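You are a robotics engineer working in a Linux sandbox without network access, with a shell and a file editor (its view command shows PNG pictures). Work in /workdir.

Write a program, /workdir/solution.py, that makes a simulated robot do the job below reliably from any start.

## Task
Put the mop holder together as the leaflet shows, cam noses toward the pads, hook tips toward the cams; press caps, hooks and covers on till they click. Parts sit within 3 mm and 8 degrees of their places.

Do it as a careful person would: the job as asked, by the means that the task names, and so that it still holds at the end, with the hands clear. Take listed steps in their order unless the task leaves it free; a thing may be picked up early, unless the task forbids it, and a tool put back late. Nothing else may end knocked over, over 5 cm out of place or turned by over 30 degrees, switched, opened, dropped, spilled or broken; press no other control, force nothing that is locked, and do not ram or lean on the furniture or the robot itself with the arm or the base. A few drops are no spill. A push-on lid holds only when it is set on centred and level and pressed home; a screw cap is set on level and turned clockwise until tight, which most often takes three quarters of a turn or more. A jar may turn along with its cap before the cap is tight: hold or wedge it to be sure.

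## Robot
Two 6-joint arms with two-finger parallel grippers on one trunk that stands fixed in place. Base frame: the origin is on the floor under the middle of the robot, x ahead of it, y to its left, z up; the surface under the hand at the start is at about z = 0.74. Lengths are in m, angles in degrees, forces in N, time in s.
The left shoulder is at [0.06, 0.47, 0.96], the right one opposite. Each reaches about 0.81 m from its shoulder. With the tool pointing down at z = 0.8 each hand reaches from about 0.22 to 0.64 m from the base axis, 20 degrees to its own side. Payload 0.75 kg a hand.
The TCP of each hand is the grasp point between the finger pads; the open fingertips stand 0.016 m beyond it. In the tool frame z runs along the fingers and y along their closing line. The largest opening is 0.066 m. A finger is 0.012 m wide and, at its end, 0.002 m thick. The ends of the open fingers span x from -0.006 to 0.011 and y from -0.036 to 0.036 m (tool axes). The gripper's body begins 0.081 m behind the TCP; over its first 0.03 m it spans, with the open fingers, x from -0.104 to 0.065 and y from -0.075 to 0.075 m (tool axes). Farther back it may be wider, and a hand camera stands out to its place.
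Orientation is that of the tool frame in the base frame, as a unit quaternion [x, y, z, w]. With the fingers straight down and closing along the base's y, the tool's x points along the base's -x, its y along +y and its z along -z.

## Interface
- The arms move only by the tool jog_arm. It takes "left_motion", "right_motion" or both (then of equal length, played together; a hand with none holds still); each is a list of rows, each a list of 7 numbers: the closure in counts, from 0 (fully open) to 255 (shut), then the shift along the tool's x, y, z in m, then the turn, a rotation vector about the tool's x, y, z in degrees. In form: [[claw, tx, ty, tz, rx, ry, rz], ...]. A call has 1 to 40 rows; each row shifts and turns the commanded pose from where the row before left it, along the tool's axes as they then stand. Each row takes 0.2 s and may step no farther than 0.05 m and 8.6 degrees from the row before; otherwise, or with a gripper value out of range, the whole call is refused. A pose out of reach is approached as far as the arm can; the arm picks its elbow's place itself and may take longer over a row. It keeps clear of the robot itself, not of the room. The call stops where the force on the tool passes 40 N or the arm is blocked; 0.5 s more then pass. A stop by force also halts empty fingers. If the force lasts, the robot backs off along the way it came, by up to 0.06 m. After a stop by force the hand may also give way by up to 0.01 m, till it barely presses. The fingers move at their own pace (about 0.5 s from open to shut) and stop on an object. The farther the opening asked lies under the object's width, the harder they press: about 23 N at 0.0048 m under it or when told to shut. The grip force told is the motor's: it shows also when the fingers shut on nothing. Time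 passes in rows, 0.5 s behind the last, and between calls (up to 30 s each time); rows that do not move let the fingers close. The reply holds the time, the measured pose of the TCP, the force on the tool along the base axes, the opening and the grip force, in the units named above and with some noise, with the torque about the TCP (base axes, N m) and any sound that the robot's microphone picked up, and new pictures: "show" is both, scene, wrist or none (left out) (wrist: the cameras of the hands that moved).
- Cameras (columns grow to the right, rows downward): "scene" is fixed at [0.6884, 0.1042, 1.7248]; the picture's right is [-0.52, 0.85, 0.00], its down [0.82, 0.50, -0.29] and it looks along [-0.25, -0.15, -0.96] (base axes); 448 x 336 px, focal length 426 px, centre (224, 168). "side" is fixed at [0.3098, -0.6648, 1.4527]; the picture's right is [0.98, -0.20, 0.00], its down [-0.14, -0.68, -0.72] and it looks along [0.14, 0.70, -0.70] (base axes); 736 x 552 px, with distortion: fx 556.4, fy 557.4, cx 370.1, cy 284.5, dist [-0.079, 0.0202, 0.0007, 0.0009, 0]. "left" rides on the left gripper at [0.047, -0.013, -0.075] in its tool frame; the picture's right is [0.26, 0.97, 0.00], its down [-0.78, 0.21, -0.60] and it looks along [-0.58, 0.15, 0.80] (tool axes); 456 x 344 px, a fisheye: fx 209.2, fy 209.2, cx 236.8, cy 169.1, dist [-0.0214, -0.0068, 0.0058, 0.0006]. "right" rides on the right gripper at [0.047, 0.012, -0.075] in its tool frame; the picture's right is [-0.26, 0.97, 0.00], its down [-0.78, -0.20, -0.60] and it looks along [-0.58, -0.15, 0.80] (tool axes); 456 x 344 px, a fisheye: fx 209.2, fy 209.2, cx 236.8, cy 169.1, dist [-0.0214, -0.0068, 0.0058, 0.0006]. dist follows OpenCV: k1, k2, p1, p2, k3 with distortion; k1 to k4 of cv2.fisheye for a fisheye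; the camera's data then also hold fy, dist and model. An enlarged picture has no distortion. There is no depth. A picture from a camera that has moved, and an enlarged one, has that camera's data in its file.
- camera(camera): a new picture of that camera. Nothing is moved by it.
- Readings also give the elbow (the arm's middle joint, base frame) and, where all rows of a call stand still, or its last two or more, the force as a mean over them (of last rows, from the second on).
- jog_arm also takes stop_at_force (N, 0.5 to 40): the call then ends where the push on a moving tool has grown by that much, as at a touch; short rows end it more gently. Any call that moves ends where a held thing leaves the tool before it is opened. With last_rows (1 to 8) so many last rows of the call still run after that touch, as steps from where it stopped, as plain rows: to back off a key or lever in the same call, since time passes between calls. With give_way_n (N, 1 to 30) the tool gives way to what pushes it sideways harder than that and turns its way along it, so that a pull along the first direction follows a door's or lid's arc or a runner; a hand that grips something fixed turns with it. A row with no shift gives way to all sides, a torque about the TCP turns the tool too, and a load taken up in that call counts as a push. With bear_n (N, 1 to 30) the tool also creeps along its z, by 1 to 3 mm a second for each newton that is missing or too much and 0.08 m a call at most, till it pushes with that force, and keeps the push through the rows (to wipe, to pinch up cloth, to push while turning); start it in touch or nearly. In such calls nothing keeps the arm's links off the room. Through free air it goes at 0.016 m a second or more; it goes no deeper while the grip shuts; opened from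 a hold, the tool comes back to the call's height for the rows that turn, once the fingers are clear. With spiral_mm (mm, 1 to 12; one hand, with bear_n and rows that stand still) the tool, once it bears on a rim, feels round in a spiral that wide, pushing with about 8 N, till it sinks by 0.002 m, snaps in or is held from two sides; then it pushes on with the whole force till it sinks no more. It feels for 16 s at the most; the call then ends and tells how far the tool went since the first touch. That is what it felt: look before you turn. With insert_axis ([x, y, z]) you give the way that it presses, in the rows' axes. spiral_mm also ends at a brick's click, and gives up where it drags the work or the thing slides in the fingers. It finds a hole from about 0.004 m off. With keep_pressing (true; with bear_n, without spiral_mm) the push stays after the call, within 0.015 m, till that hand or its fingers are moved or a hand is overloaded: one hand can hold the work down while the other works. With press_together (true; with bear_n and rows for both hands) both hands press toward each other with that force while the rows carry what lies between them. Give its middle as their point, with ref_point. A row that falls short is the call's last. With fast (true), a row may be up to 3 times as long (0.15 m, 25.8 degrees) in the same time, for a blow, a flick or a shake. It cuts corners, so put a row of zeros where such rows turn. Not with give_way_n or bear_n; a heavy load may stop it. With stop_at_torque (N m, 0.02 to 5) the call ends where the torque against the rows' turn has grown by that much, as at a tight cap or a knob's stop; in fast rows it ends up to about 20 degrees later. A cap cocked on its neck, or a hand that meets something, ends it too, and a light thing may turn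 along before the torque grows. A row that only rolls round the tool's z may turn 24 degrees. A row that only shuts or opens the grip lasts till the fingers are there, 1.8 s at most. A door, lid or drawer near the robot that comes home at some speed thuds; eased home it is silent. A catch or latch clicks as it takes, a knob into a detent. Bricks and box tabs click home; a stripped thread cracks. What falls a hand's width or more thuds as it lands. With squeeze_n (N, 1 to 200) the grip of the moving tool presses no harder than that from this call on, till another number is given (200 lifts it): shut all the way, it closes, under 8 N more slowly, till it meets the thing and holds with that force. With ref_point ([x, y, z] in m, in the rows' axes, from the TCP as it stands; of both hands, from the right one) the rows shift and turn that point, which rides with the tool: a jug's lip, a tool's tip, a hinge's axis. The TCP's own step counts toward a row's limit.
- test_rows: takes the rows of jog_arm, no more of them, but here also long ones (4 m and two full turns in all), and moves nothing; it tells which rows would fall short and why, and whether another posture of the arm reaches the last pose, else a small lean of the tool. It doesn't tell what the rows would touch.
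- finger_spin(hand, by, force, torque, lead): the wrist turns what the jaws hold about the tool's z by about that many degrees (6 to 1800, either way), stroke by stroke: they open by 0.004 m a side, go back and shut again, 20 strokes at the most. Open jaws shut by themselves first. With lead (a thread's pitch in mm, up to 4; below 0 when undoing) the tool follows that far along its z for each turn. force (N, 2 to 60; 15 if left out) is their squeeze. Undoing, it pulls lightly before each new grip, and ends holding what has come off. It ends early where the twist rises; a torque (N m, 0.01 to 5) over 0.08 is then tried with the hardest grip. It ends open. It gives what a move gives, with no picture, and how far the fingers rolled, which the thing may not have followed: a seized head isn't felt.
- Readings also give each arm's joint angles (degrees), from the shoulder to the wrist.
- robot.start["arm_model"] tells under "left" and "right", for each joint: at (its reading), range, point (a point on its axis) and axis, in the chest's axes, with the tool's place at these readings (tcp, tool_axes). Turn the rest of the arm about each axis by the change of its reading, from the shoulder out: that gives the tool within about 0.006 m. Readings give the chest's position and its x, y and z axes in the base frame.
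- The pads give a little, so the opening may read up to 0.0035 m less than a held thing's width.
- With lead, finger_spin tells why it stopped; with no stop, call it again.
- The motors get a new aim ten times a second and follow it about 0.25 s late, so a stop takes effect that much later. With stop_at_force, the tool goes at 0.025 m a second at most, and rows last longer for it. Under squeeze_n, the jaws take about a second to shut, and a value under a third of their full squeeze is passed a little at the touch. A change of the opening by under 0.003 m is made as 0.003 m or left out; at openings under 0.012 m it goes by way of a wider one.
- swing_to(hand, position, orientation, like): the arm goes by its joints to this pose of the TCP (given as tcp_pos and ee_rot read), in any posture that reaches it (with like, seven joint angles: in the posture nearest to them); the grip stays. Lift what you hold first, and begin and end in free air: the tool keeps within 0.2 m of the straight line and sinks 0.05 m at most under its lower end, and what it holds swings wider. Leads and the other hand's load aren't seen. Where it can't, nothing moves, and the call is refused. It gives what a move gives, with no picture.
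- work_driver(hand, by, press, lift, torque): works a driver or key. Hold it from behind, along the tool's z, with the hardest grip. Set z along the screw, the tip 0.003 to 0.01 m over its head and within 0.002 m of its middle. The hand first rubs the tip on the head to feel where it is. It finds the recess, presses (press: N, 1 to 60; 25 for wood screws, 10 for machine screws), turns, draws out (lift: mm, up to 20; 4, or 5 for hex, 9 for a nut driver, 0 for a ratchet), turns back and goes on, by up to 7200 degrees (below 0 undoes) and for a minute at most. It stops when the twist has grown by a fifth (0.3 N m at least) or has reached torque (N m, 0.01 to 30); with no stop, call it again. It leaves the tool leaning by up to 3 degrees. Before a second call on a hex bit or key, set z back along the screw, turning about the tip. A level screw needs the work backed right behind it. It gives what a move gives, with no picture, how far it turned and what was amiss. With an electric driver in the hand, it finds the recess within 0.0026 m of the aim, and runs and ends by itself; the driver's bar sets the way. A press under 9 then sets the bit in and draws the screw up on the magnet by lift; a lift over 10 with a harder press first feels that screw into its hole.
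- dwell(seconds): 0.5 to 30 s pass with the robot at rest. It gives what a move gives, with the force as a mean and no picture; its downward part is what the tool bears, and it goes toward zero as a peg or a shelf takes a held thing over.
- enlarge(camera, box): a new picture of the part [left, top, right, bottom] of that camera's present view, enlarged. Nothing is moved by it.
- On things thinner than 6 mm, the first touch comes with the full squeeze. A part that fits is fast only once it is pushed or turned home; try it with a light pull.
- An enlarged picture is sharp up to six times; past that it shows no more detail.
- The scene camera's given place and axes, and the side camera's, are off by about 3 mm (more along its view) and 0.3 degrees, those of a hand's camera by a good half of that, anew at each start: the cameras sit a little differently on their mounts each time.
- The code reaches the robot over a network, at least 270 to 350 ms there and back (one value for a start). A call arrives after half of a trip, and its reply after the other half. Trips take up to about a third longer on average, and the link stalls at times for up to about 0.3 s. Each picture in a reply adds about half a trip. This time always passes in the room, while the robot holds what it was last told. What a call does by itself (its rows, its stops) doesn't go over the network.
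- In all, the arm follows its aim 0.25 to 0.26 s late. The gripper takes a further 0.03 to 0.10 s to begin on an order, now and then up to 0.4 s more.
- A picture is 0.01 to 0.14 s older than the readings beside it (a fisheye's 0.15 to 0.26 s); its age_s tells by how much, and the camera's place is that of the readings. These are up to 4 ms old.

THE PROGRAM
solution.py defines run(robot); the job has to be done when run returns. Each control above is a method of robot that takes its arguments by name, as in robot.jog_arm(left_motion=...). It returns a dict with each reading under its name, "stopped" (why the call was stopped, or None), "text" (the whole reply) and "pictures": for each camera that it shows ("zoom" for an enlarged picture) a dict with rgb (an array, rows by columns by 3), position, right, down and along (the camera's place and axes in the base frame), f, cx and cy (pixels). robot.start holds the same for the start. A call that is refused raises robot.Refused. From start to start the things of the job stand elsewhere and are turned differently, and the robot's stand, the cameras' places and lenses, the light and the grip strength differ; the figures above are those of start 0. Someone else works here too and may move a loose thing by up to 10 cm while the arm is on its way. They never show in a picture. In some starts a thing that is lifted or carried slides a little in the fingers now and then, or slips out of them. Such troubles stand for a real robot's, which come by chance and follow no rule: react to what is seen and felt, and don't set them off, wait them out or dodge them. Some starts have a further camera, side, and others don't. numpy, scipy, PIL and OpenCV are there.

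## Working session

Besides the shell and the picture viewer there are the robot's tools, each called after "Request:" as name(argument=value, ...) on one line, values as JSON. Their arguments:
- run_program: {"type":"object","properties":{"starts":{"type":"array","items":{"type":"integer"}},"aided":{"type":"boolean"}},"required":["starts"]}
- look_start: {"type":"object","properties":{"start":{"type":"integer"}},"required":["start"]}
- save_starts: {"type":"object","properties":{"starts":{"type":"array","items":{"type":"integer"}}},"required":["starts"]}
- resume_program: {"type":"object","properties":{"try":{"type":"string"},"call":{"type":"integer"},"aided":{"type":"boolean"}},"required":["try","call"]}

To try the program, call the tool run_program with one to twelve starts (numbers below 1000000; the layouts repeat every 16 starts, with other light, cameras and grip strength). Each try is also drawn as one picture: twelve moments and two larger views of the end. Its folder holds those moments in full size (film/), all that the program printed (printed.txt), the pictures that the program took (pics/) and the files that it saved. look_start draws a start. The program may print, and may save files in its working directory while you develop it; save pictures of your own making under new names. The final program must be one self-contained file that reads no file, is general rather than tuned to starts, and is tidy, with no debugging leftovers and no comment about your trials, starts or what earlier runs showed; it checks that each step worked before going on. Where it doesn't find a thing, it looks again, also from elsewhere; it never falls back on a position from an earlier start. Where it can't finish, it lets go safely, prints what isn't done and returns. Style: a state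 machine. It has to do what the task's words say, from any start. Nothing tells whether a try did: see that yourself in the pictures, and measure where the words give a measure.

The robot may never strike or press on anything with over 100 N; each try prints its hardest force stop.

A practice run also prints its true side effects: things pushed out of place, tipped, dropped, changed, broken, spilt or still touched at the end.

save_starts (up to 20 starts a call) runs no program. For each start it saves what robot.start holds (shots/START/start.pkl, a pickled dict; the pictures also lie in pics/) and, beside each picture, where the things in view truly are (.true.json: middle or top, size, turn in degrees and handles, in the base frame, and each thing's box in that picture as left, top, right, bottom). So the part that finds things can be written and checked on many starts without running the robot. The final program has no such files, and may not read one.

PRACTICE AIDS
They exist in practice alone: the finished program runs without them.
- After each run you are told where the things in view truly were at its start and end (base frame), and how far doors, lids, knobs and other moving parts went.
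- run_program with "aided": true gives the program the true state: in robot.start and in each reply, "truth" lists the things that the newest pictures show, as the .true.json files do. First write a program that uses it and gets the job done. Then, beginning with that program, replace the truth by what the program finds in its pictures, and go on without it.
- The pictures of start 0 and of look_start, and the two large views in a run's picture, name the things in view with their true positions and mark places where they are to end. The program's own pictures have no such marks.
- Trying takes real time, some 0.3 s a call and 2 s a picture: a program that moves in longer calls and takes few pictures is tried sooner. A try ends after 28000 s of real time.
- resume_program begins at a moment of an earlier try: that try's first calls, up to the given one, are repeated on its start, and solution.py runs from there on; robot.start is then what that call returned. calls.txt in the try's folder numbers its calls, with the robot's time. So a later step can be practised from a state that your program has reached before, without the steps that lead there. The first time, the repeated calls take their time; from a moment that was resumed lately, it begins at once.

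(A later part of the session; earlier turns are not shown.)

```bash
cd /workdir/dev && cat s30_view.py s40_kinematics.py
```

```text
# ---------------------------------------------------------------------------
# Pictures, and fitting a shape's edges to them
# ---------------------------------------------------------------------------

class View:
    """A picture with its lens. T is the camera's pose: x right, y down, z along its view."""

    def __init__(self, picture, white=1.0):
        self.rgb = (np.asarray(picture["rgb"]) * white).astype(np.float32)
        axes = np.column_stack([picture[k] for k in ("right", "down", "along")])
        self.T = pose(Rotation.from_matrix(axes).as_matrix(), picture["position"])
        self.focal = np.array([picture["f"], picture.get("fy") or picture["f"]], float)
        self.middle = np.array([picture["cx"], picture["cy"]], float) - 0.5
        self.size = np.array(self.rgb.shape[1::-1])
        self.fisheye = picture.get("model") == "fisheye"
        self.dist = picture.get("dist")
        self.smooth = cv2.GaussianBlur(self.rgb, (0, 0), 0.7)

    def _radius(self, angle):
        """Distance from the picture's middle, in focal lengths, of a ray at this angle."""
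        if self.fisheye:
            return angle * (1 + sum(k * angle ** (2 * i + 2) for i, k in enumerate(self.dist)))
        r = np.tan(np.minimum(angle, 1.4))
        if self.dist is None:
            return r
        square = np.minimum(r * r, 1)
        return r * (1 + self.dist[0] * square + self.dist[1] * square ** 2)

    def pixels(self, local):
        """Pixels of points given in the camera's frame."""
        off = np.maximum(np.hypot(local[..., 0], local[..., 1]), 1e-12)
        scale = self._radius(np.arctan2(off, local[..., 2])) / off
        return self.middle + self.focal * local[..., :2] * scale[..., None]

    def project(self, points):
        return self.pixels(apply(inv(self.T), points))

    def rays(self, pixels):
        flat = (np.asarray(pixels, float) - self.middle) / self.focal
        angles = np.linspace(0, 1.4, 2000)
        angle = np.interp(np.linalg.norm(flat, axis=-1), self._radius(angles), angles)[..., None]
        return np.concatenate([unit(flat) * np.sin(angle), np.cos(angle)], -1) @ self.T[:3, :3].T

    def on_level(self, pixels, z):
        rays, origin = self.rays(pixels), self.T[:3, 3]
        return origin + rays * ((z - origin[2]) / np.minimum(rays[..., 2:], -1e-6))

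    def shows(self, pixels, border=3):
        inside = np.all((pixels >= border) & (pixels <= self.size - 1 - border), -1)
        if self.fisheye:
            inside &= np.linalg.norm((pixels - self.middle) / self.focal, axis=-1) < 1.02
        return inside

    def box(self, pixel, half):
        """A box within the picture that reaches about half pixels each way from this one."""
        half = np.minimum(half, self.size // 2)
        middle = np.clip(pixel, half, self.size - half)
        return [int(round(value)) for value in (*(middle - half), *(middle + half))]

    def scale_at(self, point):
        """Pixels per metre at a point."""
        return self.focal[0] / np.linalg.norm(point - self.T[:3, 3])


def sample(image, pixels):
    grid = np.ascontiguousarray(pixels, np.float32)
    return cv2.remap(image, grid, None, cv2.INTER_LINEAR, borderMode=cv2.BORDER_REPLICATE)


def tint(rgb):
    """Colour as (brightness, redness, blueness), scaled so that shading counts for little."""
    total = rgb.sum(-1) + 45
    red, green, blue = np.moveaxis(rgb, -1, 0)
    return np.stack([0.16 * np.log(total), (red - green) / total, (blue - green) / total], -1)


@dataclass
class EdgePoints:
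    local: np.ndarray     # in the shape's frame
    pixels: np.ndarray
    normals: np.ndarray   # across the edge, in the picture
    before: np.ndarray    # expected tints on its two sides
    after: np.ndarray


def visible_edges(view, shape, T, others, spacing=4.0):
    """Points on those edges of a shape that the view should show."""
    eye = apply(inv(T), view.T[:3, 3])
    a, b, left, right = np.moveaxis(shape.edges, 1, 0)
    outline = np.sum((eye - a) * left, 1) * np.sum((eye - a) * right, 1) < 0
    keep = outline | (np.sum(left * right, 1) < 0.8)
    a, b = a[keep], b[keep]
    length = np.linalg.norm(view.project(apply(T, a)) - view.project(apply(T, b)), axis=1)
    total = np.r_[0, np.cumsum(np.clip(length, 1e-3, 1500))]
    along = np.interp(np.arange(spacing / 2, total[-1], spacing), total, np.arange(len(total)))
    edge = along.astype(int)
    local = a[edge] + (b - a)[edge] * (along % 1)[:, None]
    pixels = view.project(apply(T, local))
    shown = view.shows(pixels, 5)
    local, pixels, edge = local[shown], pixels[shown], edge[shown]
    tangents = unit(view.project(apply(T, local + 1e-4 * unit(b - a)[edge])) - pixels)
    normals = tangents[:, ::-1] * (1, -1)
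    sight = apply(T, local) - view.T[:3, 3]
    rays = np.vstack([unit(sight)] + [view.rays(pixels + s * normals) for s in (-1.5, 1.5)])
    depth, colour, _ = cast([(shape, T)] + others, view.T[:3, 3], rays)
    _, before, after = np.split(tint(colour), 3)
    in_front = depth.reshape(3, -1) - np.linalg.norm(sight, axis=1)
    keep = (in_front[0] > -1.0 * MM) & (in_front.min(0) > -8 * MM)
    keep &= np.nan_to_num(np.linalg.norm(after - before, axis=1)) > 0.02
    return EdgePoints(local[keep], pixels[keep], normals[keep], before[keep], after[keep])


def contrast(view, edges, pixels):
    """How well the picture shows each edge point's expected step at pixels[point, trial]: 0 to 1."""
    across = 2.0 * edges.normals[:, None]
    before, after = (tint(sample(view.smooth, pixels + s * across)) for s in (-1, 1))
    expected = (edges.after - edges.before)[:, None]
    step = np.sum((after - before) * expected, -1) / np.sum(expected ** 2, -1)
    hue_error = sum(np.sum((seen - meant[:, None])[..., 1:] ** 2, -1)
                    for seen, meant in ((before, edges.before), (after, edges.after)))
    allowed = 0.12 ** 2 + 0.3 * np.sum(edges.before[:, 1:] ** 2 + edges.after[:, 1:] ** 2, 1)
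    return np.clip(step / 0.7, 0, 1) / (1 + (hue_error / allowed[:, None]) ** 2)


def edge_candidates(view, edges, reach):
    """The strongest steps across each edge point: their offsets in pixels and their quality."""
    offsets = np.arange(-reach - 1, reach + 1.1, 0.5)
    line = edges.pixels[:, None] + offsets[:, None] * edges.normals[:, None]
    tangent = (edges.normals[:, ::-1] * (1, -1))[:, None]
    profile = sum(sample(view.smooth, line + s * tangent) for s in (-1.3, 0, 1.3)) / 3
    slope = np.linalg.norm(profile[:, 2:] - profile[:, :-2], axis=-1)
    left, middle, right = slope[:, :-2], slope[:, 1:-1], slope[:, 2:]
    peak = (middle >= left) & (middle > right)
    exact = offsets[2:-2] + 0.25 * (right - left) / np.maximum(2 * middle - left - right, 1e-6)
    quality = peak * contrast(view, edges, line[:, 2:-2]) * middle / (middle + 3)
    best = np.argsort(-quality, 1)[:, :3]
    return np.take_along_axis(exact * peak, best, 1), np.take_along_axis(quality, best, 1)


def pixel_jacobian(view, T, local):
    """Pixel motion of points per unit of each twist component of their shape: [point, 2, 6]."""
    base = view.project(apply(T, local))
    moved = [view.project(apply(T @ from_twist(step), local)) for step in np.eye(6) * 1e-6]
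    return (np.stack(moved, -1) - base[..., None]) / 1e-6


def search_pose(view, edges, T, covariance, trials):
    """The twist, within the covariance, that lays the edges best on the picture's."""
    pick = slice(None, None, 1 + len(edges.local) // 220)
    edges = EdgePoints(*(values[pick] for values in vars(edges).values()))
    root = np.linalg.cholesky(covariance)
    motion = pixel_jacobian(view, T, edges.local) @ root
    random = np.random.default_rng(0)
    seeds = np.zeros((1, 6))
    for width, count in ((1.2, trials), (0.35, trials // 3), (0.15, trials // 4), (0.06, 200)):
        tried = seeds[np.arange(count) % len(seeds)] + width * random.normal(size=(count, 6))
        tried = np.vstack([seeds, tried])
        pixels = edges.pixels[:, None] + np.swapaxes(motion @ tried.T, 1, 2)
        score = contrast(view, edges, pixels).mean(0) - 0.002 * np.sum(tried ** 2, 1)
        seeds = tried[np.argsort(-score)[:8]]
    return root @ seeds[0]


@dataclass
class Fit:
    T: np.ndarray
    information: np.ndarray   # of a twist in the shape's frame, from the picture alone
    pull: np.ndarray          # information times the twist that the picture alone would still add
    support: float            # share of the expected edge points that were found
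    count: int


def fit_shape(view, shape, guess, covariance, others, attached=(), trials=900):
    """Fits the pose of a shape to the picture, starting from a guess with this covariance.

    others are bodies that stay put; attached ones (posed as at the guess) move with the shape.
    """
    def edges_at(T):
        along = [(body, T @ inv(guess) @ at) for body, at in attached]
        return visible_edges(view, shape, T, list(others) + along)

    nothing = Fit(guess, np.zeros((6, 6)), np.zeros(6), 0.0, 0)
    T, prior = guess, np.linalg.inv(covariance)
    edges = edges_at(T)
    if len(edges.local) < 12:
        return nothing
    T = T @ from_twist(search_pose(view, edges, T, covariance, trials))
    for widths in ((4.0, 3.0, 2.0), (2.0, 1.4, 1.0), (1.0, 0.8, 0.8)):
        edges = edges_at(T)
        if len(edges.local) < 12:
            return nothing
        offsets, quality = edge_candidates(view, edges, 2 * widths[0] + 1)
        J = np.einsum("pi,pij->pj", edges.normals, pixel_jacobian(view, T, edges.local))
        so_far, step = to_twist(inv(guess) @ T), np.zeros(6)
        rows = np.arange(len(J))
        for width in np.repeat(widths, 2):
            weights = quality * np.exp(-0.5 * ((offsets - (J @ step)[:, None]) / width) ** 2)
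            best = weights.argmax(1)
            weight, offset = weights[rows, best], offsets[rows, best]
            information = J.T @ (weight[:, None] * J)
            step = np.linalg.solve(information + prior, J.T @ (weight * offset) - prior @ so_far)
        T = T @ from_twist(step)
    found = weight > 0.12
    pull = J.T @ (weight * (offset - J @ step))
    return Fit(T, information, pull, found.mean(), int(found.sum()))


# ---------------------------------------------------------------------------
# The arm's geometry, and how the hand's true pose differs from its readings
# ---------------------------------------------------------------------------

UPPER_ARM = np.array([0.0595, 0.0, 0.3])
FOREARM, WRIST_TO_TCP = 0.3, 0.1997
STRAIGHT_ELBOW = np.arctan2(UPPER_ARM[0], UPPER_ARM[2]) / DEG
JOINT_LOW = np.array([-100, -60, 17, -110, 10, -168])
JOINT_HIGH = np.array([110, 68, 160, 110, 122, 168])


class Chain:
    """One arm as its motors read it. Joints are in degrees; all methods take stacks, too."""

    def __init__(self, side, shoulder):
        self.shoulder = shoulder
        self.signs = np.where([1, 0, 0, 1, 0, 1], 1.0 if side == "right" else -1.0, 1.0)

    def frames(self, joints):
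        """Poses of the elbow, the wrist and the tool."""
        q = np.moveaxis(joints * self.signs, -1, 0)
        elbow = pose(rot("z", q[0]) @ rot("y", q[1]), self.shoulder) @ pose(rot("y", q[2]), UPPER_ARM)
        wrist = elbow @ pose(rot("z", q[3]) @ rot("y", q[4]) @ rot("z", q[5]), FOREARM * UP)
        return elbow, wrist, wrist @ pose(p=WRIST_TO_TCP * UP)

    def tool(self, joints):
        return self.frames(joints)[2]

    def lean_axis(self, point):
        """The axis about which a hand at this point leans to reach farther."""
        return unit(np.cross(point - self.shoulder, UP))

    def joints(self, T):
        """Joints for a tool pose; out of reach, the arm points straight at it."""
        x, y, z = np.moveaxis(T[..., :3, 3] - WRIST_TO_TCP * T[..., :3, 2] - self.shoulder, -1, 0)
        upper = np.linalg.norm(UPPER_ARM)
        cosine = (x * x + y * y + z * z - upper ** 2 - FOREARM ** 2) / (2 * upper * FOREARM)
        bend = np.arccos(np.clip(cosine, -1, 1))
        lag = np.arctan2(FOREARM * np.sin(bend), upper + FOREARM * np.cos(bend))
        waist = np.arctan2(y, x) / DEG
        shoulder = (np.arctan2(np.hypot(x, y), z) - lag) / DEG - STRAIGHT_ELBOW
        elbow = bend / DEG + STRAIGHT_ELBOW
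        W = rot("y", -shoulder - elbow) @ rot("z", -waist) @ T[..., :3, :3]
        wrist = [np.arctan2(W[..., 1, 2], W[..., 0, 2]), np.arccos(np.clip(W[..., 2, 2], -1, 1)),
                 np.arctan2(W[..., 2, 1], -W[..., 2, 0])]
        return np.stack([waist, shoulder, elbow] + [a / DEG for a in wrist], -1) * self.signs


class Calibration:
    """Kalman estimate of the errors of joint zeros, joint scales, the arm's base and its tool."""

    def __init__(self, chain):
        self.chain = chain
        self.values = np.zeros(24)
        deviations = np.r_[1, 1, 1, 2.5, 2.5, 2.5, [0.004] * 6,
                           [5 * MM] * 3, [0.4 * DEG] * 3, [2 * MM] * 3, [0.5 * DEG] * 3]
        self.covariance = np.diag(deviations ** 2)

    def hand(self, joints, values=None):
        zero, scale, base, tool = np.split(self.values if values is None else values, 4)
        return from_twist(base) @ self.chain.tool(joints * (1 + scale) + zero) @ from_twist(tool)

    def joints(self, T):
        zero, scale, base, tool = np.split(self.values, 4)
        return (self.chain.joints(inv(from_twist(base)) @ T @ inv(from_twist(tool))) - zero) / (1 + scale)

    def _jacobian(self, joints):
        moved = np.array([self.hand(joints, self.values + step) for step in np.eye(24) * 1e-6])
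        return to_twist(inv(self.hand(joints)) @ moved).T / 1e-6

    def doubt(self, joints):
        """Covariance of the hand's predicted pose, as a twist in its own frame."""
        H = self._jacobian(joints)
        return H @ self.covariance @ H.T

    def loosen(self, base=0.0, tool=0.0):
        self.covariance[12:18, 12:18] += base
        self.covariance[18:, 18:] += tool

    def learn(self, joints, seen, covariance):
        H = self._jacobian(joints)
        gain = self.covariance @ H.T @ np.linalg.inv(H @ self.covariance @ H.T + covariance)
        self.values = self.values + gain @ to_twist(inv(self.hand(joints)) @ seen)
        self.covariance = self.covariance - gain @ H @ self.covariance
        self.covariance = (self.covariance + self.covariance.T) / 2


def within_limits(joints, margin=0.0):
    return np.all((joints >= JOINT_LOW + margin) & (joints <= JOINT_HIGH - margin), -1)


def posture_cost(calibration, T):
    """How awkward hand poses are for an arm; infinite where it can't take them."""
    q = calibration.joints(T)
    lean = angle_between(T[..., :3, 2], -UP)
    cost = (lean / 35) ** 2 + (np.maximum(50 - q[..., 2], 0) / 16) ** 2
    cost += (np.maximum(q[..., 1] - 58, 0) / 6) ** 2 + (np.maximum(30 - q[..., 4], 0) / 12) ** 2
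    cost += (q[..., 5] / 250) ** 2 + (np.maximum(np.abs(q[..., 5]) - 150, 0) / 12) ** 2
    return np.where(within_limits(q) & (lean < 62), cost, np.inf)
```

```bash
cd /workdir/dev && cat s70_seeing.py
```

```text
# ---------------------------------------------------------------------------
# Finding the rail and the parts in pictures
# ---------------------------------------------------------------------------

def spot_rail(view):
    """A rough pose of the rail: the grey bar with wood all round it."""
    cell = 4 * MM
    x, y = np.meshgrid(np.arange(0.05, 1.0, cell), np.arange(-0.7, 0.7, cell))
    ground = np.dstack([x, y, np.full_like(x, BOARD_LEVEL + 8 * MM)])
    pixels = view.project(ground)
    rgb = sample(view.smooth, pixels)
    warmth = tint(rgb) @ (0, 1, -1)
    lit = view.shows(pixels) & (rgb.mean(-1) > 0.4 * np.percentile(rgb.mean(-1), 85))
    greyness = (np.clip((0.1 - warmth) / 0.06, -1, 1) * lit).astype(np.float32)
    offsets = np.dstack(np.meshgrid(*[np.arange(-60, 61) * cell] * 2))
    found = []
    for yaw in range(-180, 0, 3):
        outside = (np.abs(offsets @ rot("z", yaw)[:2, :2]) - RAIL.points[:, :2].max(0)).max(-1)
        bar, ring = outside < -2 * MM, (outside > 6 * MM) & (outside < 36 * MM)
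        score = cv2.filter2D(greyness, -1, bar / bar.sum() - ring / ring.sum(), borderType=cv2.BORDER_CONSTANT)
        found.append((score.max(), pose(rot("z", yaw), ground.reshape(-1, 3)[score.argmax()] - 8 * MM * UP)))
    score, T = max(found, key=lambda pair: pair[0])
    return T if score > 0.7 else None


def measure_rail(view, rough, covariance):
    """The rail's level pose, either way round, or None where its edges aren't there."""
    guesses = rough, rough @ pose(rot("z", 180))
    fits = [fit_shape(view, RAIL, T, covariance, [], [(BENCH, T)], trials=4000) for T in guesses]
    fit = max(fits, key=lambda fit: fit.count)
    if fit.support < 0.6 or fit.count < 100:
        return None
    return pose(rot("z", np.arctan2(fit.T[1, 0], fit.T[0, 0]) / DEG), fit.T[:3, 3])


def locate_rail(robot, camera):
    """The rail's pose by a fixed camera: spotted in its whole view, measured in an enlarged one."""
    view = View(robot.camera(camera=camera)["pictures"][camera])
    rough = spot_rail(view)
    if rough is None:
        return None
    box = view.box(view.project(rough[:3, 3]), np.ptp(view.project(apply(rough, RAIL.points)), axis=0) / 2 + 12)
    view = View(robot.enlarge(camera=camera, box=box)["pictures"]["zoom"])
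    return measure_rail(view, rough, spread(6, (0.3, 0.3, 1.5)))


def fix_hand(arm, view, rail, resting, held=()):
    """Corrects the arm's calibration, and the view's pose, by where the view shows the rail."""
    A = adjoint(inv(rail) @ arm.hand)
    doubt = A @ (arm.calibration.doubt(arm.joints) + spread(0.8, 0.3)) @ A.T
    trials = 5000 if np.trace(doubt[3:, 3:]) > DEG ** 2 else 900
    fit = fit_shape(view, RAIL, rail, doubt, [*arm.bodies(), *held], [(BENCH, rail), *resting], trials)
    if fit.support < 0.6 or fit.count < 40:
        return False
    information = fit.information + 0.05 * np.linalg.inv(doubt)
    apparent = fit.T @ from_twist(np.linalg.solve(information, fit.pull))
    covariance = np.linalg.inv(A.T @ information @ A) * (1 + fit.count / 60) + spread(0.1, 0.05)
    arm.calibration.learn(arm.joints, rail @ inv(apparent) @ arm.hand, covariance)
    view.T = arm.hand @ arm.mount
    return True


def fix_mount(arm, view):
    """Corrects where the camera sits on the hand by where the view shows the fingers."""
    hand = arm.hand
    backdrop = (Shape(block(WOOD, 4000, 4000, -10, 0)), pose(p=BOARD_LEVEL * UP))
    fit = fit_shape(view, finger_shape(arm.gap), hand, spread(1.5, 0.1), [backdrop, arm.bodies()[1]])
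    if fit.support > 0.6:
        arm.mount = inv(fit.T) @ view.T
        arm.calibration.values[18:] += to_twist(inv(hand) @ fit.T)


def balance_white(arm, view, rail):
    """Sets the gains of the hand's camera so that the rail looks grey."""
    pixels = np.dstack(np.meshgrid(*[np.arange(4, size - 4, 4) for size in view.size]))
    owner = cast([(RAIL, rail), *arm.bodies()], view.T[:3, 3], view.rays(pixels.reshape(-1, 2)))[2]
    gains = GREY / np.median(sample(view.smooth, pixels).reshape(-1, 3)[owner == 0], 0)
    arm.white = arm.white * gains / gains.mean()


def grown(mask, pixels):
    disc = cv2.getStructuringElement(cv2.MORPH_ELLIPSE, (2 * int(pixels) + 1,) * 2)
    return cv2.dilate(mask.astype(np.uint8), disc) > 0


def colour_masks(view):
    _, red, blue = np.moveaxis(tint(view.smooth), -1, 0)
    level = view.smooth.mean(-1)
    yellowish = blue < -0.06 - 0.2 * red
    masks = {CAM: (red > 0.155) & yellowish,
             COVER: (red > 0.1) & (red + blue > 0.075) & ~yellowish,
             CAP: (red < -0.05) & (red + blue < -0.15),
             HOOK: (blue > 0.03) & (blue - red > 0.08)}
    masks[PAD] = (level < 0.52 * np.percentile(level, 75)) & (red - blue < 0.115) & ~np.any(list(masks.values()), 0)
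    return masks


@dataclass(eq=False)
class Sighting:
    kind: Kind
    T: np.ndarray
    overlap: float   # of its outline with its colour
    support: float   # of its edges
    shown: float     # share of it that isn't hidden

    @property
    def merit(self):
        return self.overlap + 0.5 * self.support + 0.25 * self.shown

    @property
    def sound(self):
        return self.overlap > 0.66 and self.support > 0.45 and self.shown > 0.35

    @property
    def centre(self):
        return apply(self.T, self.kind.shape.centre)

    def is_near(self, other):
        return self.kind is other.kind and np.linalg.norm(self.centre - other.centre) < 20 * MM


class Scene:
    """One picture, with what is known to be in it: the rail, the bench and the hand."""

    def __init__(self, view, rail, hand, located=True):
        self.view, self.rail = view, rail
        self.located = located   # whether the camera's pose was measured in this very picture
        self.fixed = [(RAIL, rail), (BENCH, rail), *hand]
        self.masks = colour_masks(view)
        coarse = np.dstack(np.meshgrid(*[np.linspace(1, size - 2, size // 3) for size in view.size]))
        _, colour, owner = cast(self.fixed, view.T[:3, 3], view.rays(coarse.reshape(-1, 2)))
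        dark = ((owner < 0) | (colour.max(1) < 60)).astype(np.uint8).reshape(coarse.shape[:2])
        self.dark_anyway = grown(cv2.resize(dark, tuple(view.size), interpolation=cv2.INTER_NEAREST), 6)

    def evidence(self, kind):
        """For each pixel: 1 for the kind's colour, 0 where something may hide it, else -1."""
        own = self.masks[kind] & ~self.dark_anyway if kind is PAD else self.masks[kind]
        return np.where(own, 1, np.where(np.any(list(self.masks.values()), 0), 0, -1)).astype(np.float32)

    def silhouette(self, shape, T, corner, size, scale=1.0):
        canvas = np.zeros(tuple(size[::-1]), np.float32)
        for solid in shape.solids:
            pixels = (self.view.project(apply(T, solid.points)) - corner) * scale
            cv2.fillConvexPoly(canvas, cv2.convexHull(np.rint(pixels * 8).astype(np.int32)), 1.0, shift=3)
        return canvas

    def examine(self, kind, guess, covariance, others=(), evidence=None, trials=900):
        """Fits a part from a guess and rates the outcome."""
        view = self.view
        evidence = self.evidence(kind) if evidence is None else evidence
        fit = fit_shape(view, kind.shape, guess, covariance, [*self.fixed, *others], trials=trials)
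        outline = view.project(apply(fit.T, kind.shape.points))
        step = max(1.0, np.sqrt(np.prod(np.ptp(outline, axis=0))) / 30)
        rim = 5 * MM * view.scale_at(fit.T[:3, 3])
        grid = np.dstack(np.meshgrid(*map(np.arange, outline.min(0) - rim, outline.max(0) + rim, (step, step))))
        rays, eye, part = view.rays(grid.reshape(-1, 2)), view.T[:3, 3], (kind.shape, fit.T)
        whole, visible = (cast(bodies, eye, rays)[2].reshape(grid.shape[:2]) == 0
                          for bodies in ([part], [part, *self.fixed]))
        seen = sample(evidence, grid) * view.shows(grid, 0)
        right, wrong = np.sum(seen[visible] > 0.3), np.sum(seen[visible] < -0.3)
        stray = np.sum(seen[grown(whole, rim / step) & ~whole] > 0.3)
        return Sighting(kind, fit.T, right / max(right + wrong + stray, 1), fit.support,
                        (right + wrong) / max(whole.sum(), 1))

    def ground_levels(self, points):
        eye = points.mean(0) + 5 * UP
        rays = unit(points - eye)
        levels = eye[2] + cast(self.fixed[:2], eye, rays)[0] * rays[:, 2]
        return np.clip(levels, self.rail[2, 3] - 9 * MM, self.rail[2, 3] + 18 * MM)

    def unrest(self, sighting):
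        """A handicap for a pose in which a part would float, sink in or topple."""
        points = apply(sighting.T, surface_points(sighting.kind.shape, 3 * MM))
        heights = points[:, 2] - self.ground_levels(points)
        feet = (points - sighting.centre)[heights < heights.min() + 2.5 * MM, :2] / MM
        overhang = -cv2.pointPolygonTest(cv2.convexHull(feet.astype(np.float32)), (0, 0), True)
        return min(0.025 * (max(abs(heights.min()) / MM - 2.5, 0) + max(overhang, 0)), 0.25)

    def footings(self, spot, radius):
        """How the ground round a spot may bear a part: (lean, level) pairs, one only where it is even."""
        around = unit(circle(1, 0))
        levels = self.ground_levels(np.vstack([spot, spot + (radius + 3 * MM) * around]))
        axis = unit(np.cross(levels[1:] @ around, UP))
        leans = (18, 36) if np.ptp(levels) > 2 * MM else ()
        return [(UPRIGHT, levels[0])] + [(Rotation.from_rotvec(lean * DEG * axis).as_matrix(), levels.min())
                                         for lean in leans]

    def lying_guesses(self, kind, middle, footings, evidence):
        """Ways to lie on the ground that explain the kind's colour round a pixel, with their handicaps."""
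        view = self.view
        cell = 0.7 * MM
        scale = 1 / (cell * view.scale_at(view.on_level(middle, footings[0][1])))
        size = np.full(2, int(3.2 * kind.shape.radius / cell))
        searched = middle + (np.dstack(np.meshgrid(*[np.arange(2 * size[0])] * 2)) - size) / scale
        patch = np.maximum(sample(evidence, searched) * view.shows(searched, 0) - 0.1, -0.7)
        guesses = []
        for rest, (lean, level) in itertools.product(kind.rests, footings):
            found = []
            for yaw in range(0, 360 // (len(kind.turns) if abs(rest[2, 2]) > 0.9 else 1), 15):
                R = lean @ rot("z", yaw) @ rest
                height = apply(kind.lying(R, np.zeros(3), level), kind.shape.centre)[2]
                T = kind.lying(R, view.on_level(middle, height), level)
                template = self.silhouette(kind.shape, T, middle - size / scale / 2, size, scale)
                _, score, _, at = cv2.minMaxLoc(cv2.matchTemplate(patch, template, cv2.TM_CCORR))
                handicap = 0.05 * (rest is not kind.rests[0]) + 0.02 * (lean is not UPRIGHT)
                centre = view.on_level(middle + (at - size / 2) / scale, height)
                found.append((score * (1 - handicap), handicap, lean is not UPRIGHT, kind.lying(R, centre, level)))
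            found.sort(key=lambda guess: -guess[0])
            turned_round = [guess for guess in found if np.trace(guess[3][:3, :3].T @ found[0][3][:3, :3]) < 0]
            guesses += found[:1] + turned_round[:1]
        best = max(guess[0] for guess in guesses)
        return [guess[1:] for guess in guesses if guess[0] > max(0, 0.7 * best)]

    def explain(self, kind, blob, evidence, expected, others):
        """The best account of a blob: a part where one is expected, or lying flat, or leaning."""
        view, tried = self.view, []
        for T, covariance in expected:
            outline = self.silhouette(kind.shape, T, 0, view.size)
            if outline[blob].sum() > 0.2 * max(min(outline.sum(), blob.sum()), 1):
                tried.append((self.examine(kind, T, covariance, others, evidence), -0.03))
        middle = np.argwhere(blob).mean(0)[::-1]
        footings = self.footings(view.on_level(middle, self.rail[2, 3] + 8 * MM), kind.shape.radius)
        for handicap, leans, T in self.lying_guesses(kind, middle, footings, evidence):
            along_view = np.r_[view.rays(middle), 0, 0, 0] * (5 if leans else 2) * MM
            doubt = spread((2, 2, 0.5), (6, 6, 7) if leans else (0.6, 0.6, 7)) + np.outer(along_view, along_view)
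            sighting = self.examine(kind, T, about(kind, T, doubt), others, evidence, 400)
            tried.append((sighting, handicap + self.unrest(sighting)))
        if not tried:
            return None
        best = max(tried, key=lambda pair: pair[0].merit - pair[1])[0]
        if 0.5 < best.overlap < 0.85:
            leaning = self.examine(kind, best.T, about(kind, best.T, spread(3, 15)), others, evidence, 3000)
            return leaning if leaning.merit > best.merit + 0.12 else best
        return best

    def faces(self, T):
        return angle_between(T[:3, 3] - self.view.T[:3, 3], self.view.rays(self.view.size / 2)) < 45

    def lacks(self, kind, T):
        """Whether the picture shows clearly that there is no part at this pose."""
        if not self.faces(T):
            return False
        inside = self.evidence(kind)[self.silhouette(kind.shape, T, 0, self.view.size) > 0]
        enough = (12 * MM * self.view.scale_at(T[:3, 3])) ** 2
        return np.sum(inside < 0) > max(enough, 3 * np.sum(inside >= 0))

    def find(self, kind, expected=(), others=()):
        """Sightings of a kind's parts, but for the others. expected: (pose, covariance) pairs worth a try."""
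        view, evidence, sightings = self.view, self.evidence(kind), []
        for shape, T in others:
            if shape is kind.shape and self.faces(T):
                known = grown(self.silhouette(shape, T, 0, view.size), 3 * MM * view.scale_at(T[:3, 3]))
                evidence[known & (evidence > 0)] = 0
        unexplained = cv2.morphologyEx((evidence > 0).astype(np.uint8), cv2.MORPH_OPEN, np.ones((3, 3)))
        for _ in range(16):
            count, labels, stats, middles = cv2.connectedComponentsWithStats(unexplained)
            spots = view.on_level(middles, self.rail[2, 3] + 8 * MM)
            areas = stats[:, cv2.CC_STAT_AREA] / np.array([view.scale_at(spot) for spot in spots]) ** 2
            wanted = on_bench(self.rail, spots) & (areas > (11 * MM) ** 2) & (np.arange(count) > 0)
            if not wanted.any():
                break
            blob = labels == np.argmax(areas * wanted)
            best = self.explain(kind, blob, evidence, expected, others)
            if best and best.sound and on_bench(self.rail, best.centre):
                sightings.append(best)
                covered = grown(self.silhouette(kind.shape, best.T, 0, view.size), 2)
                evidence[covered & (evidence > 0)] = 0
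                blob = covered if (covered & blob).any() else blob
            unexplained[blob] = 0
        return sightings


def about(kind, T, covariance):
    """A covariance about a part's centre along the base's axes, as one of its own twist."""
    A = adjoint(pose(T[:3, :3].T, kind.shape.centre))
    return A @ covariance @ A.T


def on_bench(rail, points):
    """Whether points are over the board or the strip of table round it."""
    local = apply(inv(rail), points)[..., :2]
    return np.all((local > BOARD_LOW - 42 * MM) & (local < BOARD_HIGH + (40 * MM, 15 * MM)), -1)
```

```bash
cd /workdir/dev && cat s80_job.py; cat rec.py; cat tr.sh
```

```text
# ---------------------------------------------------------------------------
# What is known of the work: the rail, its seats and the loose parts
# ---------------------------------------------------------------------------

@dataclass(eq=False)
class Seat:
    kind: Kind
    T: np.ndarray
    filled: bool = False    # a part has been seen to sit right on it
    fast: bool = False      # and has clicked home
    presses: int = 0
    setbacks: int = 0

    @property
    def done(self):
        return self.filled and (self.fast or not self.kind.clicks)

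    def hypotheses(self):
        """How a part may sit on it, as (pose, covariance) pairs: home first, then stuck on its way."""
        stuck = [(shifted(self.T, height * MM * UP), spread((1, 1, 2.5), (4, 4, 7)))
                 for height in np.arange(4, self.kind.guided + 7, 6)]
        return [(self.T, spread((0.5, 0.5, 1), (1, 1, 6 if self.kind is CAM else 1.5))), *stuck]

    def misfit(self, T):
        """How far a part is from sitting right: sideways and upward in mm, its tilt and turn in degrees."""
        local = inv(self.T) @ T
        period = 360 / len(self.kind.turns)
        turn = (np.arctan2(local[1, 0], local[0, 0]) / DEG + period / 2) % period - period / 2
        return np.abs([np.linalg.norm(local[:2, 3]) / MM, local[2, 3] / MM, angle_between(local[:3, 2], UP), turn])

    def holds(self, T):
        limits = (2.5, 4, 8, 12) if self.kind.clicks else (2, 2, 5, 4)
        return np.all(self.misfit(T) < limits)

    def carries(self, T):
        """Whether a part is on this seat at all, however badly."""
        return np.all(self.misfit(T)[:3] < (6, self.kind.entry, 25))


class Work:
    def __init__(self, rail):
        self.rail = rail
        self.seats = [Seat(kind, self.at(*place, kind.level)) for kind in KINDS for place in kind.places]
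        self.loose = []

    def at(self, x, y, z):
        """The rail's frame, moved to a point of it that is given in mm."""
        return self.rail @ pose(p=np.array([x, y, z]) * MM)

    def seated(self, but=None):
        return [(seat.kind.shape, seat.T) for seat in self.seats if seat.filled and seat is not but]

    def bodies(self, but=None):
        return self.seated() + [(part.kind.shape, part.T) for part in self.loose if part is not but]

    def terrain(self, but=None):
        return Terrain(self.rail, self.bodies(but))

    def free_seats(self, kind):
        return [seat for seat in self.seats if seat.kind is kind and not seat.filled]

    def missing(self, kinds=KINDS):
        return any(sum(part.kind is kind for part in self.loose) < len(self.free_seats(kind)) for kind in kinds)

    def parts_for(self, seat):
        """The loose parts that may go to a seat; one that is on a seat already stays with that."""
        parts = [part for part in self.loose if part.kind is seat.kind]
        return ([part for part in parts if seat.carries(part.T)]
                or [part for part in parts if not any(s.carries(part.T) for s in self.free_seats(seat.kind))])

    def observe(self, scene):
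        """Brings the loose parts and the free seats up to date with a picture; returns the fresh sightings."""
        fresh = []
        for kind in filter(self.free_seats, KINDS):
            expected = [guess for seat in self.free_seats(kind) for guess in seat.hypotheses()]
            if kind is HOOK:
                expected += [(self.at(*hole, 3), spread((2.5, 2.5, 1.5), 1.5)) for hole in STAND_HOLES]
            fresh += scene.find(kind, [guess for guess in expected if scene.faces(guess[0])], self.seated())
        self.loose = [part for part in self.loose if not scene.lacks(part.kind, part.T)]
        for part in fresh:
            twins = [old for old in self.loose if old not in fresh and old.is_near(part)]
            if all(part.merit > old.merit - 0.05 for old in twins):
                self.loose = [old for old in self.loose if old not in twins]
                holding = [seat for seat in self.free_seats(part.kind) if seat.holds(part.T)]
                if holding:
                    holding[0].filled = True
                else:
                    self.loose.append(part)
        trace('saw', parts=[(p.kind.name, *(apply(inv(self.rail), p.centre) / MM).round().astype(int).tolist()) for p in fresh])
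        return fresh

    def review(self, seat, scene):
        """Checks a filled seat in a picture. A part that doesn't sit right counts as loose again."""
        if seat.fast and not scene.lacks(seat.kind, seat.T):
            return
        home, *stuck = (scene.examine(seat.kind, *guess, self.seated(but=seat)) for guess in seat.hypotheses())
        seen = max(home, *stuck, key=lambda sighting: sighting.merit + 0.05 * (sighting is home))
        trace('review', kind=seat.kind.name, seen=seen, scene=scene, misfit=seat.misfit(seen.T), rival=max(s.merit for s in stuck) - home.merit)
        if not (seen.sound and seat.holds(seen.T)):
            seat.filled = seat.fast = False
            self.loose.append(seen)
            trace('BAD SEAT')


# ---------------------------------------------------------------------------
# The job, as a state machine: each state is a method that returns the next one
# ---------------------------------------------------------------------------

PARKED = np.array([-15.0, -12, 95, 0, 95, -15])
HOVER = 50 * MM
# Places for a hand's camera over its own half of the board, in the rail's frame.
LOOKOUTS = [(130, -135, 300), (310, -135, 300)]
FURTHER_LOOKOUTS = [(20, -40, 200), (200, -40, 200), (370, -40, 200), (340, -250, 220), (120, -250, 220)]
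MOST_SETBACKS, MOST_MISSES, MOST_STATES = 10, 6, 1000
HARDEST_PRESS = 34


class Assembly:
    def __init__(self, robot):
        self.robot = robot
        self.arms = [Arm(robot, "left"), Arm(robot, "right")]
        self.arm = None         # the one at work; the other is parked
        self.work = None
        self.steps_checked = 0  # of the leaflet
        self.seat = self.part = self.plan = None
        self.held = None        # the part's pose in the hand
        self.misses = 0         # of the seat, with the present grasp

    def run(self):
        state = self.find_rail
        for _ in range(MOST_STATES):
            state = self.step(state)
            if state is None:
                break
        self.finish()

    def step(self, state):
        try:
            return state()
        except (Interrupted, self.robot.Refused) as stop:
            trace('STOPPED', why=str(stop))
            return self.recover

    # --- helpers ---

    def use(self, arm):
        if self.arm not in (None, arm):
            self.arm.travel(self.arm.calibration.hand(PARKED), self.work.terrain())
        self.arm = arm
        return arm

    def arms_in_turn(self):
        """Both arms, the one at work first, each with the sign of its half of the rail."""
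        arms = sorted(self.arms, key=lambda arm: arm is not self.arm)
        return [(arm, np.sign(apply(inv(self.work.rail), arm.chain.shoulder)[0])) for arm in arms]

    def look_at(self, point, half=100):
        """A scene from the hand's camera. Where it shows the rail, the hand is located by that."""
        view = self.arm.look(point, half)
        held = [] if self.held is None else [(self.part.kind.shape, self.arm.hand @ self.held)]
        located = fix_hand(self.arm, view, self.work.rail, self.work.bodies(), held)
        return Scene(view, self.work.rail, self.arm.bodies(), located)

    def go_to_lookout(self, arm, x, y, height):
        """Takes a hand, fingers open, over a point of the rail's frame, leaning as far as its reach needs."""
        self.use(arm).claw = 0
        point = self.work.at(x, y, height)[:3, 3]
        leans = Rotation.from_rotvec(np.arange(0, 50, 5)[:, None] * DEG * arm.chain.lean_axis(point))
        hands = pose(leans.as_matrix() @ rot("z", 12 * arm.chain.signs[0]) @ rot("y", 180), point)
        arm.travel(hands[posture_cost(arm.calibration, hands).argmin()], self.work.terrain())

    def look_from(self, arm, x, y, height):
        self.go_to_lookout(arm, x, y, height)
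        return self.look_at(self.work.at(x - 10 * np.sign(x), y + 90, 0)[:3, 3], 103)

    def has_part(self):
        return self.held is not None and self.arm.gap > 3 * MM

    def measure_held(self):
        """Looks how the part sits in the fingers; tells whether it could be made out."""
        arm, kind = self.arm, self.part.kind
        scene = self.look_at(apply(arm.hand @ self.held, kind.shape.centre / 2))
        A = adjoint(inv(self.held) @ pose(p=PINCH))
        doubts = (spread((1.5, 0.7, 1.5), (1.5, 3, 1.5)), 900), (spread((5, 1, 5), (4, 18, 4)), 4000)
        steady, slid = (scene.examine(kind, arm.hand @ self.held, A @ doubt @ A.T, self.work.seated(), trials=trials)
                        for doubt, trials in doubts)
        seen = slid if slid.merit > steady.merit + 0.08 else steady
        trace('held', seen=seen, scene=scene, change=to_twist(pose(p=-PINCH) @ inv(arm.hand) @ seen.T @ inv(self.held) @ pose(p=PINCH)), fixed=scene.located, rival=slid.merit - steady.merit)
        if seen.sound:
            self.held = inv(arm.hand) @ seen.T
        return seen.sound

    def let_go(self):
        arm = self.arm
        arm.set_gap(self.work.terrain().widest_gap(arm.side, shifted(arm.hand, 2 * MM * UP), self.plan.width))
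        self.held = None
        arm.line_to(shifted(arm.hand, HOVER * UP), 10 * MM)

    def replan(self, to_seat):
        planner = Planner(self.arms, self.work.terrain(), self.part.kind, self.seat.T)
        plan = planner.from_hand(self.arm, inv(self.held), self.plan.width, to_seat)
        self.plan = plan or Plan(self.arm, inv(self.held), self.plan.width, self.part.T, False, np.inf)
        self.seat.setbacks += 1
        return self.carry

    # --- states ---

    def find_rail(self):
        """Finds the rail with a fixed camera, else with a hand's camera, which tells its place only roughly."""
        for arm in self.arms:
            arm.line_to(arm.chain.tool(PARKED), ROW_SHIFT)
        pictures = self.robot.start["pictures"]
        for camera in ("scene", "side", "scene", "side"):
            rail = locate_rail(self.robot, camera) if camera in pictures else None
            if rail is not None:
                self.work = Work(rail)
                return self.calibrate
        return None

    def calibrate(self):
        """Locates each hand and its camera by the rail, and takes stock of the parts."""
        for arm, way in reversed(self.arms_in_turn()):
            middle = self.work.at(way * 120, 0, 0)[:3, 3]
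            self.go_to_lookout(arm, way * 130, -140, 300)
            arm.set_gap(25 * MM)
            fix_mount(arm, arm.look(apply(arm.hand, PINCH), 80))
            for x, y, height in ((130, -140, 300), (100, -160, 220), (160, -190, 260)):
                self.go_to_lookout(arm, way * x, y, height)
                scene = self.look_at(middle)
                if scene.located:
                    break
            else:
                return None
            balance_white(arm, scene.view, self.work.rail)
            self.go_to_lookout(arm, way * 130, -30, 110)
            self.look_at(middle)
            for x, y, height in LOOKOUTS:
                self.work.observe(self.look_from(arm, way * x, y, height))
        return self.choose

    def search(self):
        """Looks for lost parts from ever more places."""
        self.seat.setbacks += 1
        for lookouts in (LOOKOUTS, FURTHER_LOOKOUTS):
            for (arm, way), (x, y, height) in itertools.product(self.arms_in_turn(), lookouts):
                if self.work.missing(KINDS if lookouts is LOOKOUTS else [self.seat.kind]):
                    self.work.observe(self.look_from(arm, way * x, y, height))
        if self.work.missing([self.seat.kind]):
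            self.seat.setbacks += 3
        return self.choose

    def choose(self):
        """Takes up the first step of the leaflet that isn't done, with the seat that is hardest to reach."""
        kinds = itertools.chain(*LEAFLET_STEPS[:self.steps_checked + 1])
        seats = next(filter(None, ([s for s in self.work.seats if s.kind is kind and not s.done] for kind in kinds)), [])
        if not seats:
            return self.inspect
        if any(seat.setbacks > MOST_SETBACKS for seat in seats):
            return None
        for self.seat in (seat for seat in seats if seat.filled):
            return self.press
        terrains, options = functools.lru_cache(None)(self.work.terrain), []
        for seat in seats:
            plans = [(Planner(self.arms, terrains(part), seat.kind, seat.T).from_table(part.T), part, seat)
                     for part in self.work.parts_for(seat)]
            options += sorted((option for option in plans if option[0]), key=lambda option: option[0].cost)[:1]
        if not options:
            self.seat = seats[0]
            self.work.loose = [part for part in self.work.loose if part.kind is not self.seat.kind]
            return self.search
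        self.plan, self.part, self.seat = max(options, key=lambda option: (option[2] is self.seat, option[0].cost))
        return self.approach

    def approach(self):
        """Hovers over the part and looks whether it lies as it was thought to."""
        arm, before = self.use(self.plan.arm), self.part
        arm.claw = 0
        arm.travel(shifted(before.T @ self.plan.grasp, HOVER * UP), self.work.terrain())
        scene = self.look_at(before.centre, 80)
        self.work.loose.remove(before)
        near = [part for part in self.work.observe(scene) if part.is_near(before) and part in self.work.loose]
        if not near:
            return self.search
        self.part = near[0]
        alike = self.part.T @ pose(rot("z", before.kind.turns))
        changes = np.linalg.norm(to_twist(inv(before.T) @ alike).reshape(-1, 2, 3), axis=2) / (MM, DEG)
        self.part.T = alike[changes[:, 1].argmin()]
        trace('hover', seen=self.part, scene=scene, change=to_twist(inv(before.T) @ self.part.T), fixed=scene.located)
        has_room = self.work.terrain(self.part).openings(arm.side, self.part.T @ self.plan.grasp, self.plan.width)
        if has_room and np.all(changes[changes[:, 1].argmin()] < (10, 12)):
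            return self.grasp
        self.seat.setbacks += 1
        return self.choose

    def grasp(self):
        arm, part, plan = self.arm, self.part, self.plan
        target = part.T @ plan.grasp
        arm.set_gap(self.work.terrain(part).widest_gap(arm.side, target, plan.width))
        stages = descent(apply(part.T, part.kind.shape.points)[:, 2].max() - apply(target, PINCH)[2] + 10 * MM, 4)
        arm.poise(target, PINCH, stages)
        arm.ease(target, PINCH, stages)
        trace('at', error=to_twist(inv(target) @ arm.hand))
        if np.linalg.norm(apply(arm.hand, PINCH) - apply(target, PINCH)) < 4 * MM:
            arm.set_gap(0)
            trace('grip', gap=arm.gap, width=plan.width)
            if -5.5 * MM < arm.gap - plan.width < 3.5 * MM:
                self.work.loose.remove(part)
                self.held, self.misses = inv(plan.grasp), 0
                return self.turn if self.seat.carries(part.T) and self.seat.misfit(part.T)[1] < 2 else self.lift
        arm.failures.append(target)
        return self.recover

    def turn(self):
        """Sets a part straight that is down on its seat already."""
        self.arm.line_to(self.plan.goal @ inv(self.part.T) @ self.arm.hand)
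        return self.release

    def lift(self):
        self.arm.line_to(shifted(self.arm.hand, 22 * MM * UP), 8 * MM)
        if not self.has_part():
            return self.recover
        self.measure_held()
        return self.carry

    def carry(self):
        kind = self.part.kind
        above = (kind.entry * self.plan.final + 20) * MM
        self.arm.travel(shifted(self.plan.goal, above * UP) @ inv(self.held), self.work.terrain(),
                        apply(self.held, surface_points(kind.shape, 6 * MM)))
        return self.check_hold

    def check_hold(self):
        """Over the goal: is the part still in the fingers, and so that it can go there?"""
        arm, plan = self.arm, self.plan
        if not self.has_part():
            return self.recover
        seen = self.measure_held()
        if not plan.final:
            return self.set_down
        if not seen or self.misses >= MOST_MISSES or self.seat.setbacks > MOST_SETBACKS:
            arm.failures.append(plan.goal @ plan.grasp)
            return self.replan(to_seat=False)
        hand = shifted(plan.goal, 1.5 * MM * UP) @ inv(self.held)
        if self.work.terrain().openings(arm.side, hand, plan.width) and within_limits(arm.calibration.joints(hand), -2):
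            return self.insert
        return self.replan(to_seat=True)

    def set_down(self):
        arm, kind, goal = self.arm, self.part.kind, self.plan.goal
        target, centre = shifted(goal, -MM * UP) @ inv(self.held), apply(self.held, kind.shape.centre)
        arm.poise(target, centre, descent(10 * MM, 3))
        arm.ease(target, centre, descent(10 * MM, 3))
        trace('down', error=to_twist(inv(goal) @ arm.hand @ self.held))
        self.let_go()
        self.part.T = goal
        self.work.loose.append(self.part)
        return self.choose

    def insert(self):
        """Eases the part onto its seat and pushes it down. Where it catches, it is lifted for another go."""
        arm, kind, goal = self.arm, self.part.kind, self.plan.goal
        aside = rot("z", 120 * self.misses)[:, 0] * 0.6 * MM * (self.misses > 1)
        guided = shifted(goal, kind.guided * MM * UP + aside)
        stages = descent(max(kind.entry - kind.guided + 7, 16) * MM, 7)
        arm.poise(guided @ inv(self.held), self.held[:3, 3], stages)
        self.measure_held()
        arm.ease(guided @ inv(self.held), self.held[:3, 3], stages)
        trace('in', error=to_twist(inv(guided) @ arm.hand @ self.held))
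        height, clicks = (arm.hand @ self.held)[2, 3] - goal[2, 3], arm.clicks
        if height < (kind.guided + 3.5) * MM:
            height = arm.push_down(self.held[:3, 3], height, kind.push)
        if height < 4 * MM:
            self.seat.fast = arm.clicks > clicks
            return self.release
        self.misses += 1
        trace('MISS')
        arm.line_to(shifted(arm.hand, ((kind.entry + 18) * MM - height) * UP), 8 * MM)
        return self.check_hold

    def release(self):
        self.let_go()
        self.seat.filled = True
        return self.verify

    def verify(self):
        seat = self.seat
        self.arm.set_gap(MAX_GAP)
        self.work.review(seat, self.look_at(apply(seat.T, seat.kind.shape.centre)))
        seat.setbacks += not seat.filled
        return self.choose

    def press(self):
        """Presses a part that is on its seat with the shut fingers till it clicks."""
        seat, terrain = self.seat, self.work.terrain()
        top = apply(seat.T, seat.kind.shape.points[:, 2].max() * UP)
        planned = plan_press(self.arms, terrain, top)
        if not planned:
            return None
        arm, target = self.use(planned[0]), shifted(planned[1], 2 * MM * UP)
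        arm.claw = 0
        arm.travel(shifted(target, 25 * MM * UP), terrain)
        self.look_at(top)
        arm.set_gap(0)
        clicks = arm.clicks
        seat.presses += 1
        seat.setbacks += seat.presses > 1
        arm.poise(target, TIPS, descent(10 * MM, 4))
        arm.ease(target, TIPS, descent(10 * MM, 4))
        height = arm.push_down(TIPS, apply(arm.hand, TIPS)[2] - top[2], HARDEST_PRESS)
        seat.fast = arm.clicks > clicks or (seat.presses > 2 and height < 0.5 * MM)
        arm.line_to(shifted(arm.hand, 35 * MM * UP), 10 * MM)
        return self.verify

    def inspect(self):
        """Looks over all that is on the rail before the leaflet's next step, and at the end."""
        filled = [seat for seat in self.work.seats if seat.filled]
        for arm, way in self.arms_in_turn():
            self.go_to_lookout(arm, way * 85, -135, 170)
            scene = self.look_at(self.work.at(way * 85, 0, 20)[:3, 3])
            for seat in filled:
                if way * apply(inv(self.work.rail), seat.T[:3, 3])[0] > 0:
                    self.work.review(seat, scene)
                    seat.setbacks += not seat.filled
        self.steps_checked += all(seat.filled for seat in filled)
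        return self.choose if self.steps_checked < len(LEAFLET_STEPS) else None

    def recover(self):
        """After a stop, a missed grasp or a lost part: gets clear and looks how things stand."""
        arm = self.arm
        if self.seat is None:
            return None
        if self.has_part():
            self.misses += 2
            return self.lift
        self.held = None
        arm.set_gap(arm.gap + 10 * MM)
        arm.line_to(shifted(arm.hand, HOVER * UP))
        arm.set_gap(MAX_GAP)
        self.work.observe(self.look_at(np.r_[arm.hand[:2, 3], self.work.rail[2, 3]], 103))
        return self.search

    def finish(self):
        """Puts down what is still held, takes the hands clear and tells what isn't done."""
        with contextlib.suppress(Interrupted, self.robot.Refused):
            if self.has_part():
                self.replan(to_seat=False)
                self.carry()
                self.set_down()
        with contextlib.suppress(Interrupted, self.robot.Refused):
            self.use(None)
        if self.work is None:
            print("Not done: the rail wasn't found.")
            return
        for seat in self.work.seats:
            if not seat.done:
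                fault = "hasn't clicked home" if seat.filled else "isn't in place"
                print(f"Not done: the {seat.kind.name} at {seat.T[:2, 3].round(3).tolist()} {fault}.")


def run(robot):
    Assembly(robot).run()


# ---- development recorder ----
import pickle as _pickle, time as _time, traceback as _tb
_LOG = []
_STATE = dict(call=0, pic=0, clock=0.0, truth=None)
def note(tag, **kw):
    import copy
    _LOG.append(dict(tag=tag, call=_STATE['call'], **copy.deepcopy(kw)))
class _Recorder:
    def __init__(s, robot):
        s._r = robot; s.start = robot.start; s.Refused = robot.Refused
        _LOG.append(dict(tag='start', call=0, r=s._strip(robot.start)))
    def _strip(s, r):
        o = {k: v for k, v in r.items() if k != 'pictures'}
        o['pictures'] = {c: {a: (b if a != 'rgb' else cv2.imencode('.webp', np.ascontiguousarray(b), [cv2.IMWRITE_WEBP_QUALITY, 101])[1] if False else cv2.imencode('.png', np.ascontiguousarray(b))[1]) for a, b in p.items()} for c, p in (r.get('pictures') or {}).items()}
        return o
    def __getattr__(s, name):
        f = getattr(s._r, name)
        def g(**kw):
            r = f(**kw); _STATE['call'] += 1; _STATE['clock'] = r.get('clock', _STATE['clock'])
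            if r.get('stopped') or r.get('heard'): say('    HEARD %s STOP %s' % (r.get('heard'), r.get('stopped')))
            if r.get('truth'): _STATE['truth'] = r['truth']
            _LOG.append(dict(tag='call', call=_STATE['call'], name=name, kw=kw, r=s._strip(r)))
            return r
        return g
_run = run
def run(robot):
    try: _run(_Recorder(robot))
    except Exception: _tb.print_exc(); print(_tb.format_exc())
    finally: _pickle.dump(_LOG, open('log.pkl', 'wb'))
_OUT = []
def _fmt(k, v):
    if k in ('change', 'error'): return '%s=[%s]' % (k[:3], ' '.join('%.1f' % x for x in v * np.repeat([1000, 1 / DEG], 3)))
    if k in ('gap', 'width', 'depth', 'height'): return '%s=%.1f' % (k, v * 1000)
    if k == 'seen': return 'o%.2f s%.2f v%.2f' % (v.overlap, v.support, v.shown)
    if isinstance(v, np.ndarray): return '%s=[%s]' % (k, ' '.join('%.1f' % x for x in v.ravel()))
    if isinstance(v, float): return '%s=%.2f' % (k, v)
    return '%s=%s' % (k, v)
def say(text):
    with open('trace.txt', 'a') as f: f.write('%4d %4.0fs %s\n' % (_STATE['call'], _STATE['clock'], text))
def trace(tag, scene=None, **kw):
    say('    ' + tag + ' ' + ' '.join(_fmt(k, v) for k, v in kw.items()))
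    if scene is not None and kw.get('seen') is not None:
        note('seen', what=tag, kind=kw['seen'].kind.name, T=kw['seen'].T)
if 'Assembly' in globals():
    _step = Assembly.step
    def _step2(s, state):
        extra = ''
        if state.__name__ == 'approach':
            p = s.plan; H0 = s.part.T @ p.grasp; H = p.goal @ p.grasp
            tl = lambda H: np.degrees(np.arctan2(-H[2, 0], -H[2, 2]))
            extra = '%s at %s -> %s %s c%.1f w%.0f tilt %.0f>%.0f q%s' % (s.part.kind.name, (apply(inv(s.work.rail), s.part.centre) * 1000).round(), '%.0f' % (apply(inv(s.work.rail), s.seat.T[:3, 3])[0] * 1000) + ('' if p.final else ' STOPOVER'), p.arm.side, p.cost, p.width * 1000, tl(H0), tl(H), p.arm.calibration.joints(H).round())
        say(state.__name__.upper() + ' ' + extra)
        return _step(s, state)
    Assembly.step = _step2
    _look_at = Assembly.look_at
    def _look2(s, *a, **k):
        h0 = s.arm.hand; d = s.arm.calibration.doubt(s.arm.joints)
        sc = _look_at(s, *a, **k)
        note('look', side=s.arm.side, joints=s.arm.joints, hand0=h0, doubt=d, hand=s.arm.hand, mount=s.arm.mount, white=s.arm.white, gap=s.arm.gap, rail=s.work.rail, held=s.held, kind=s.part and s.part.kind.name,
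             loose=[(p.kind.name, p.T) for p in s.work.loose], seated=[(p.kind.name, p.T) for p in s.work.seats if p.filled])
        say('      fix ' + _fmt('change', to_twist(inv(h0) @ s.arm.hand))) if np.abs(h0 - s.arm.hand).max() > 0 else None
        return sc
    Assembly.look_at = _look2
grep -vE "fix |GRASP|CARRY|ALIGN *$|INSERT|RELEASE|VERIFY|CHOOSE|SET_DOWN|${2:-XXXX}" /workdir/runs/$1*/trace.txt | cut -c1-4,11-170 | sed 's/fixed=True/F/; s/fixed=False/-/; s/  */ /g; s/depth=/d/; s/newtons=/N/; s/force=/f/; s/err=/e/; s/cha=/c/; s/gap=/g/; s/\. / /g; s/-0\.0/0/g'
```

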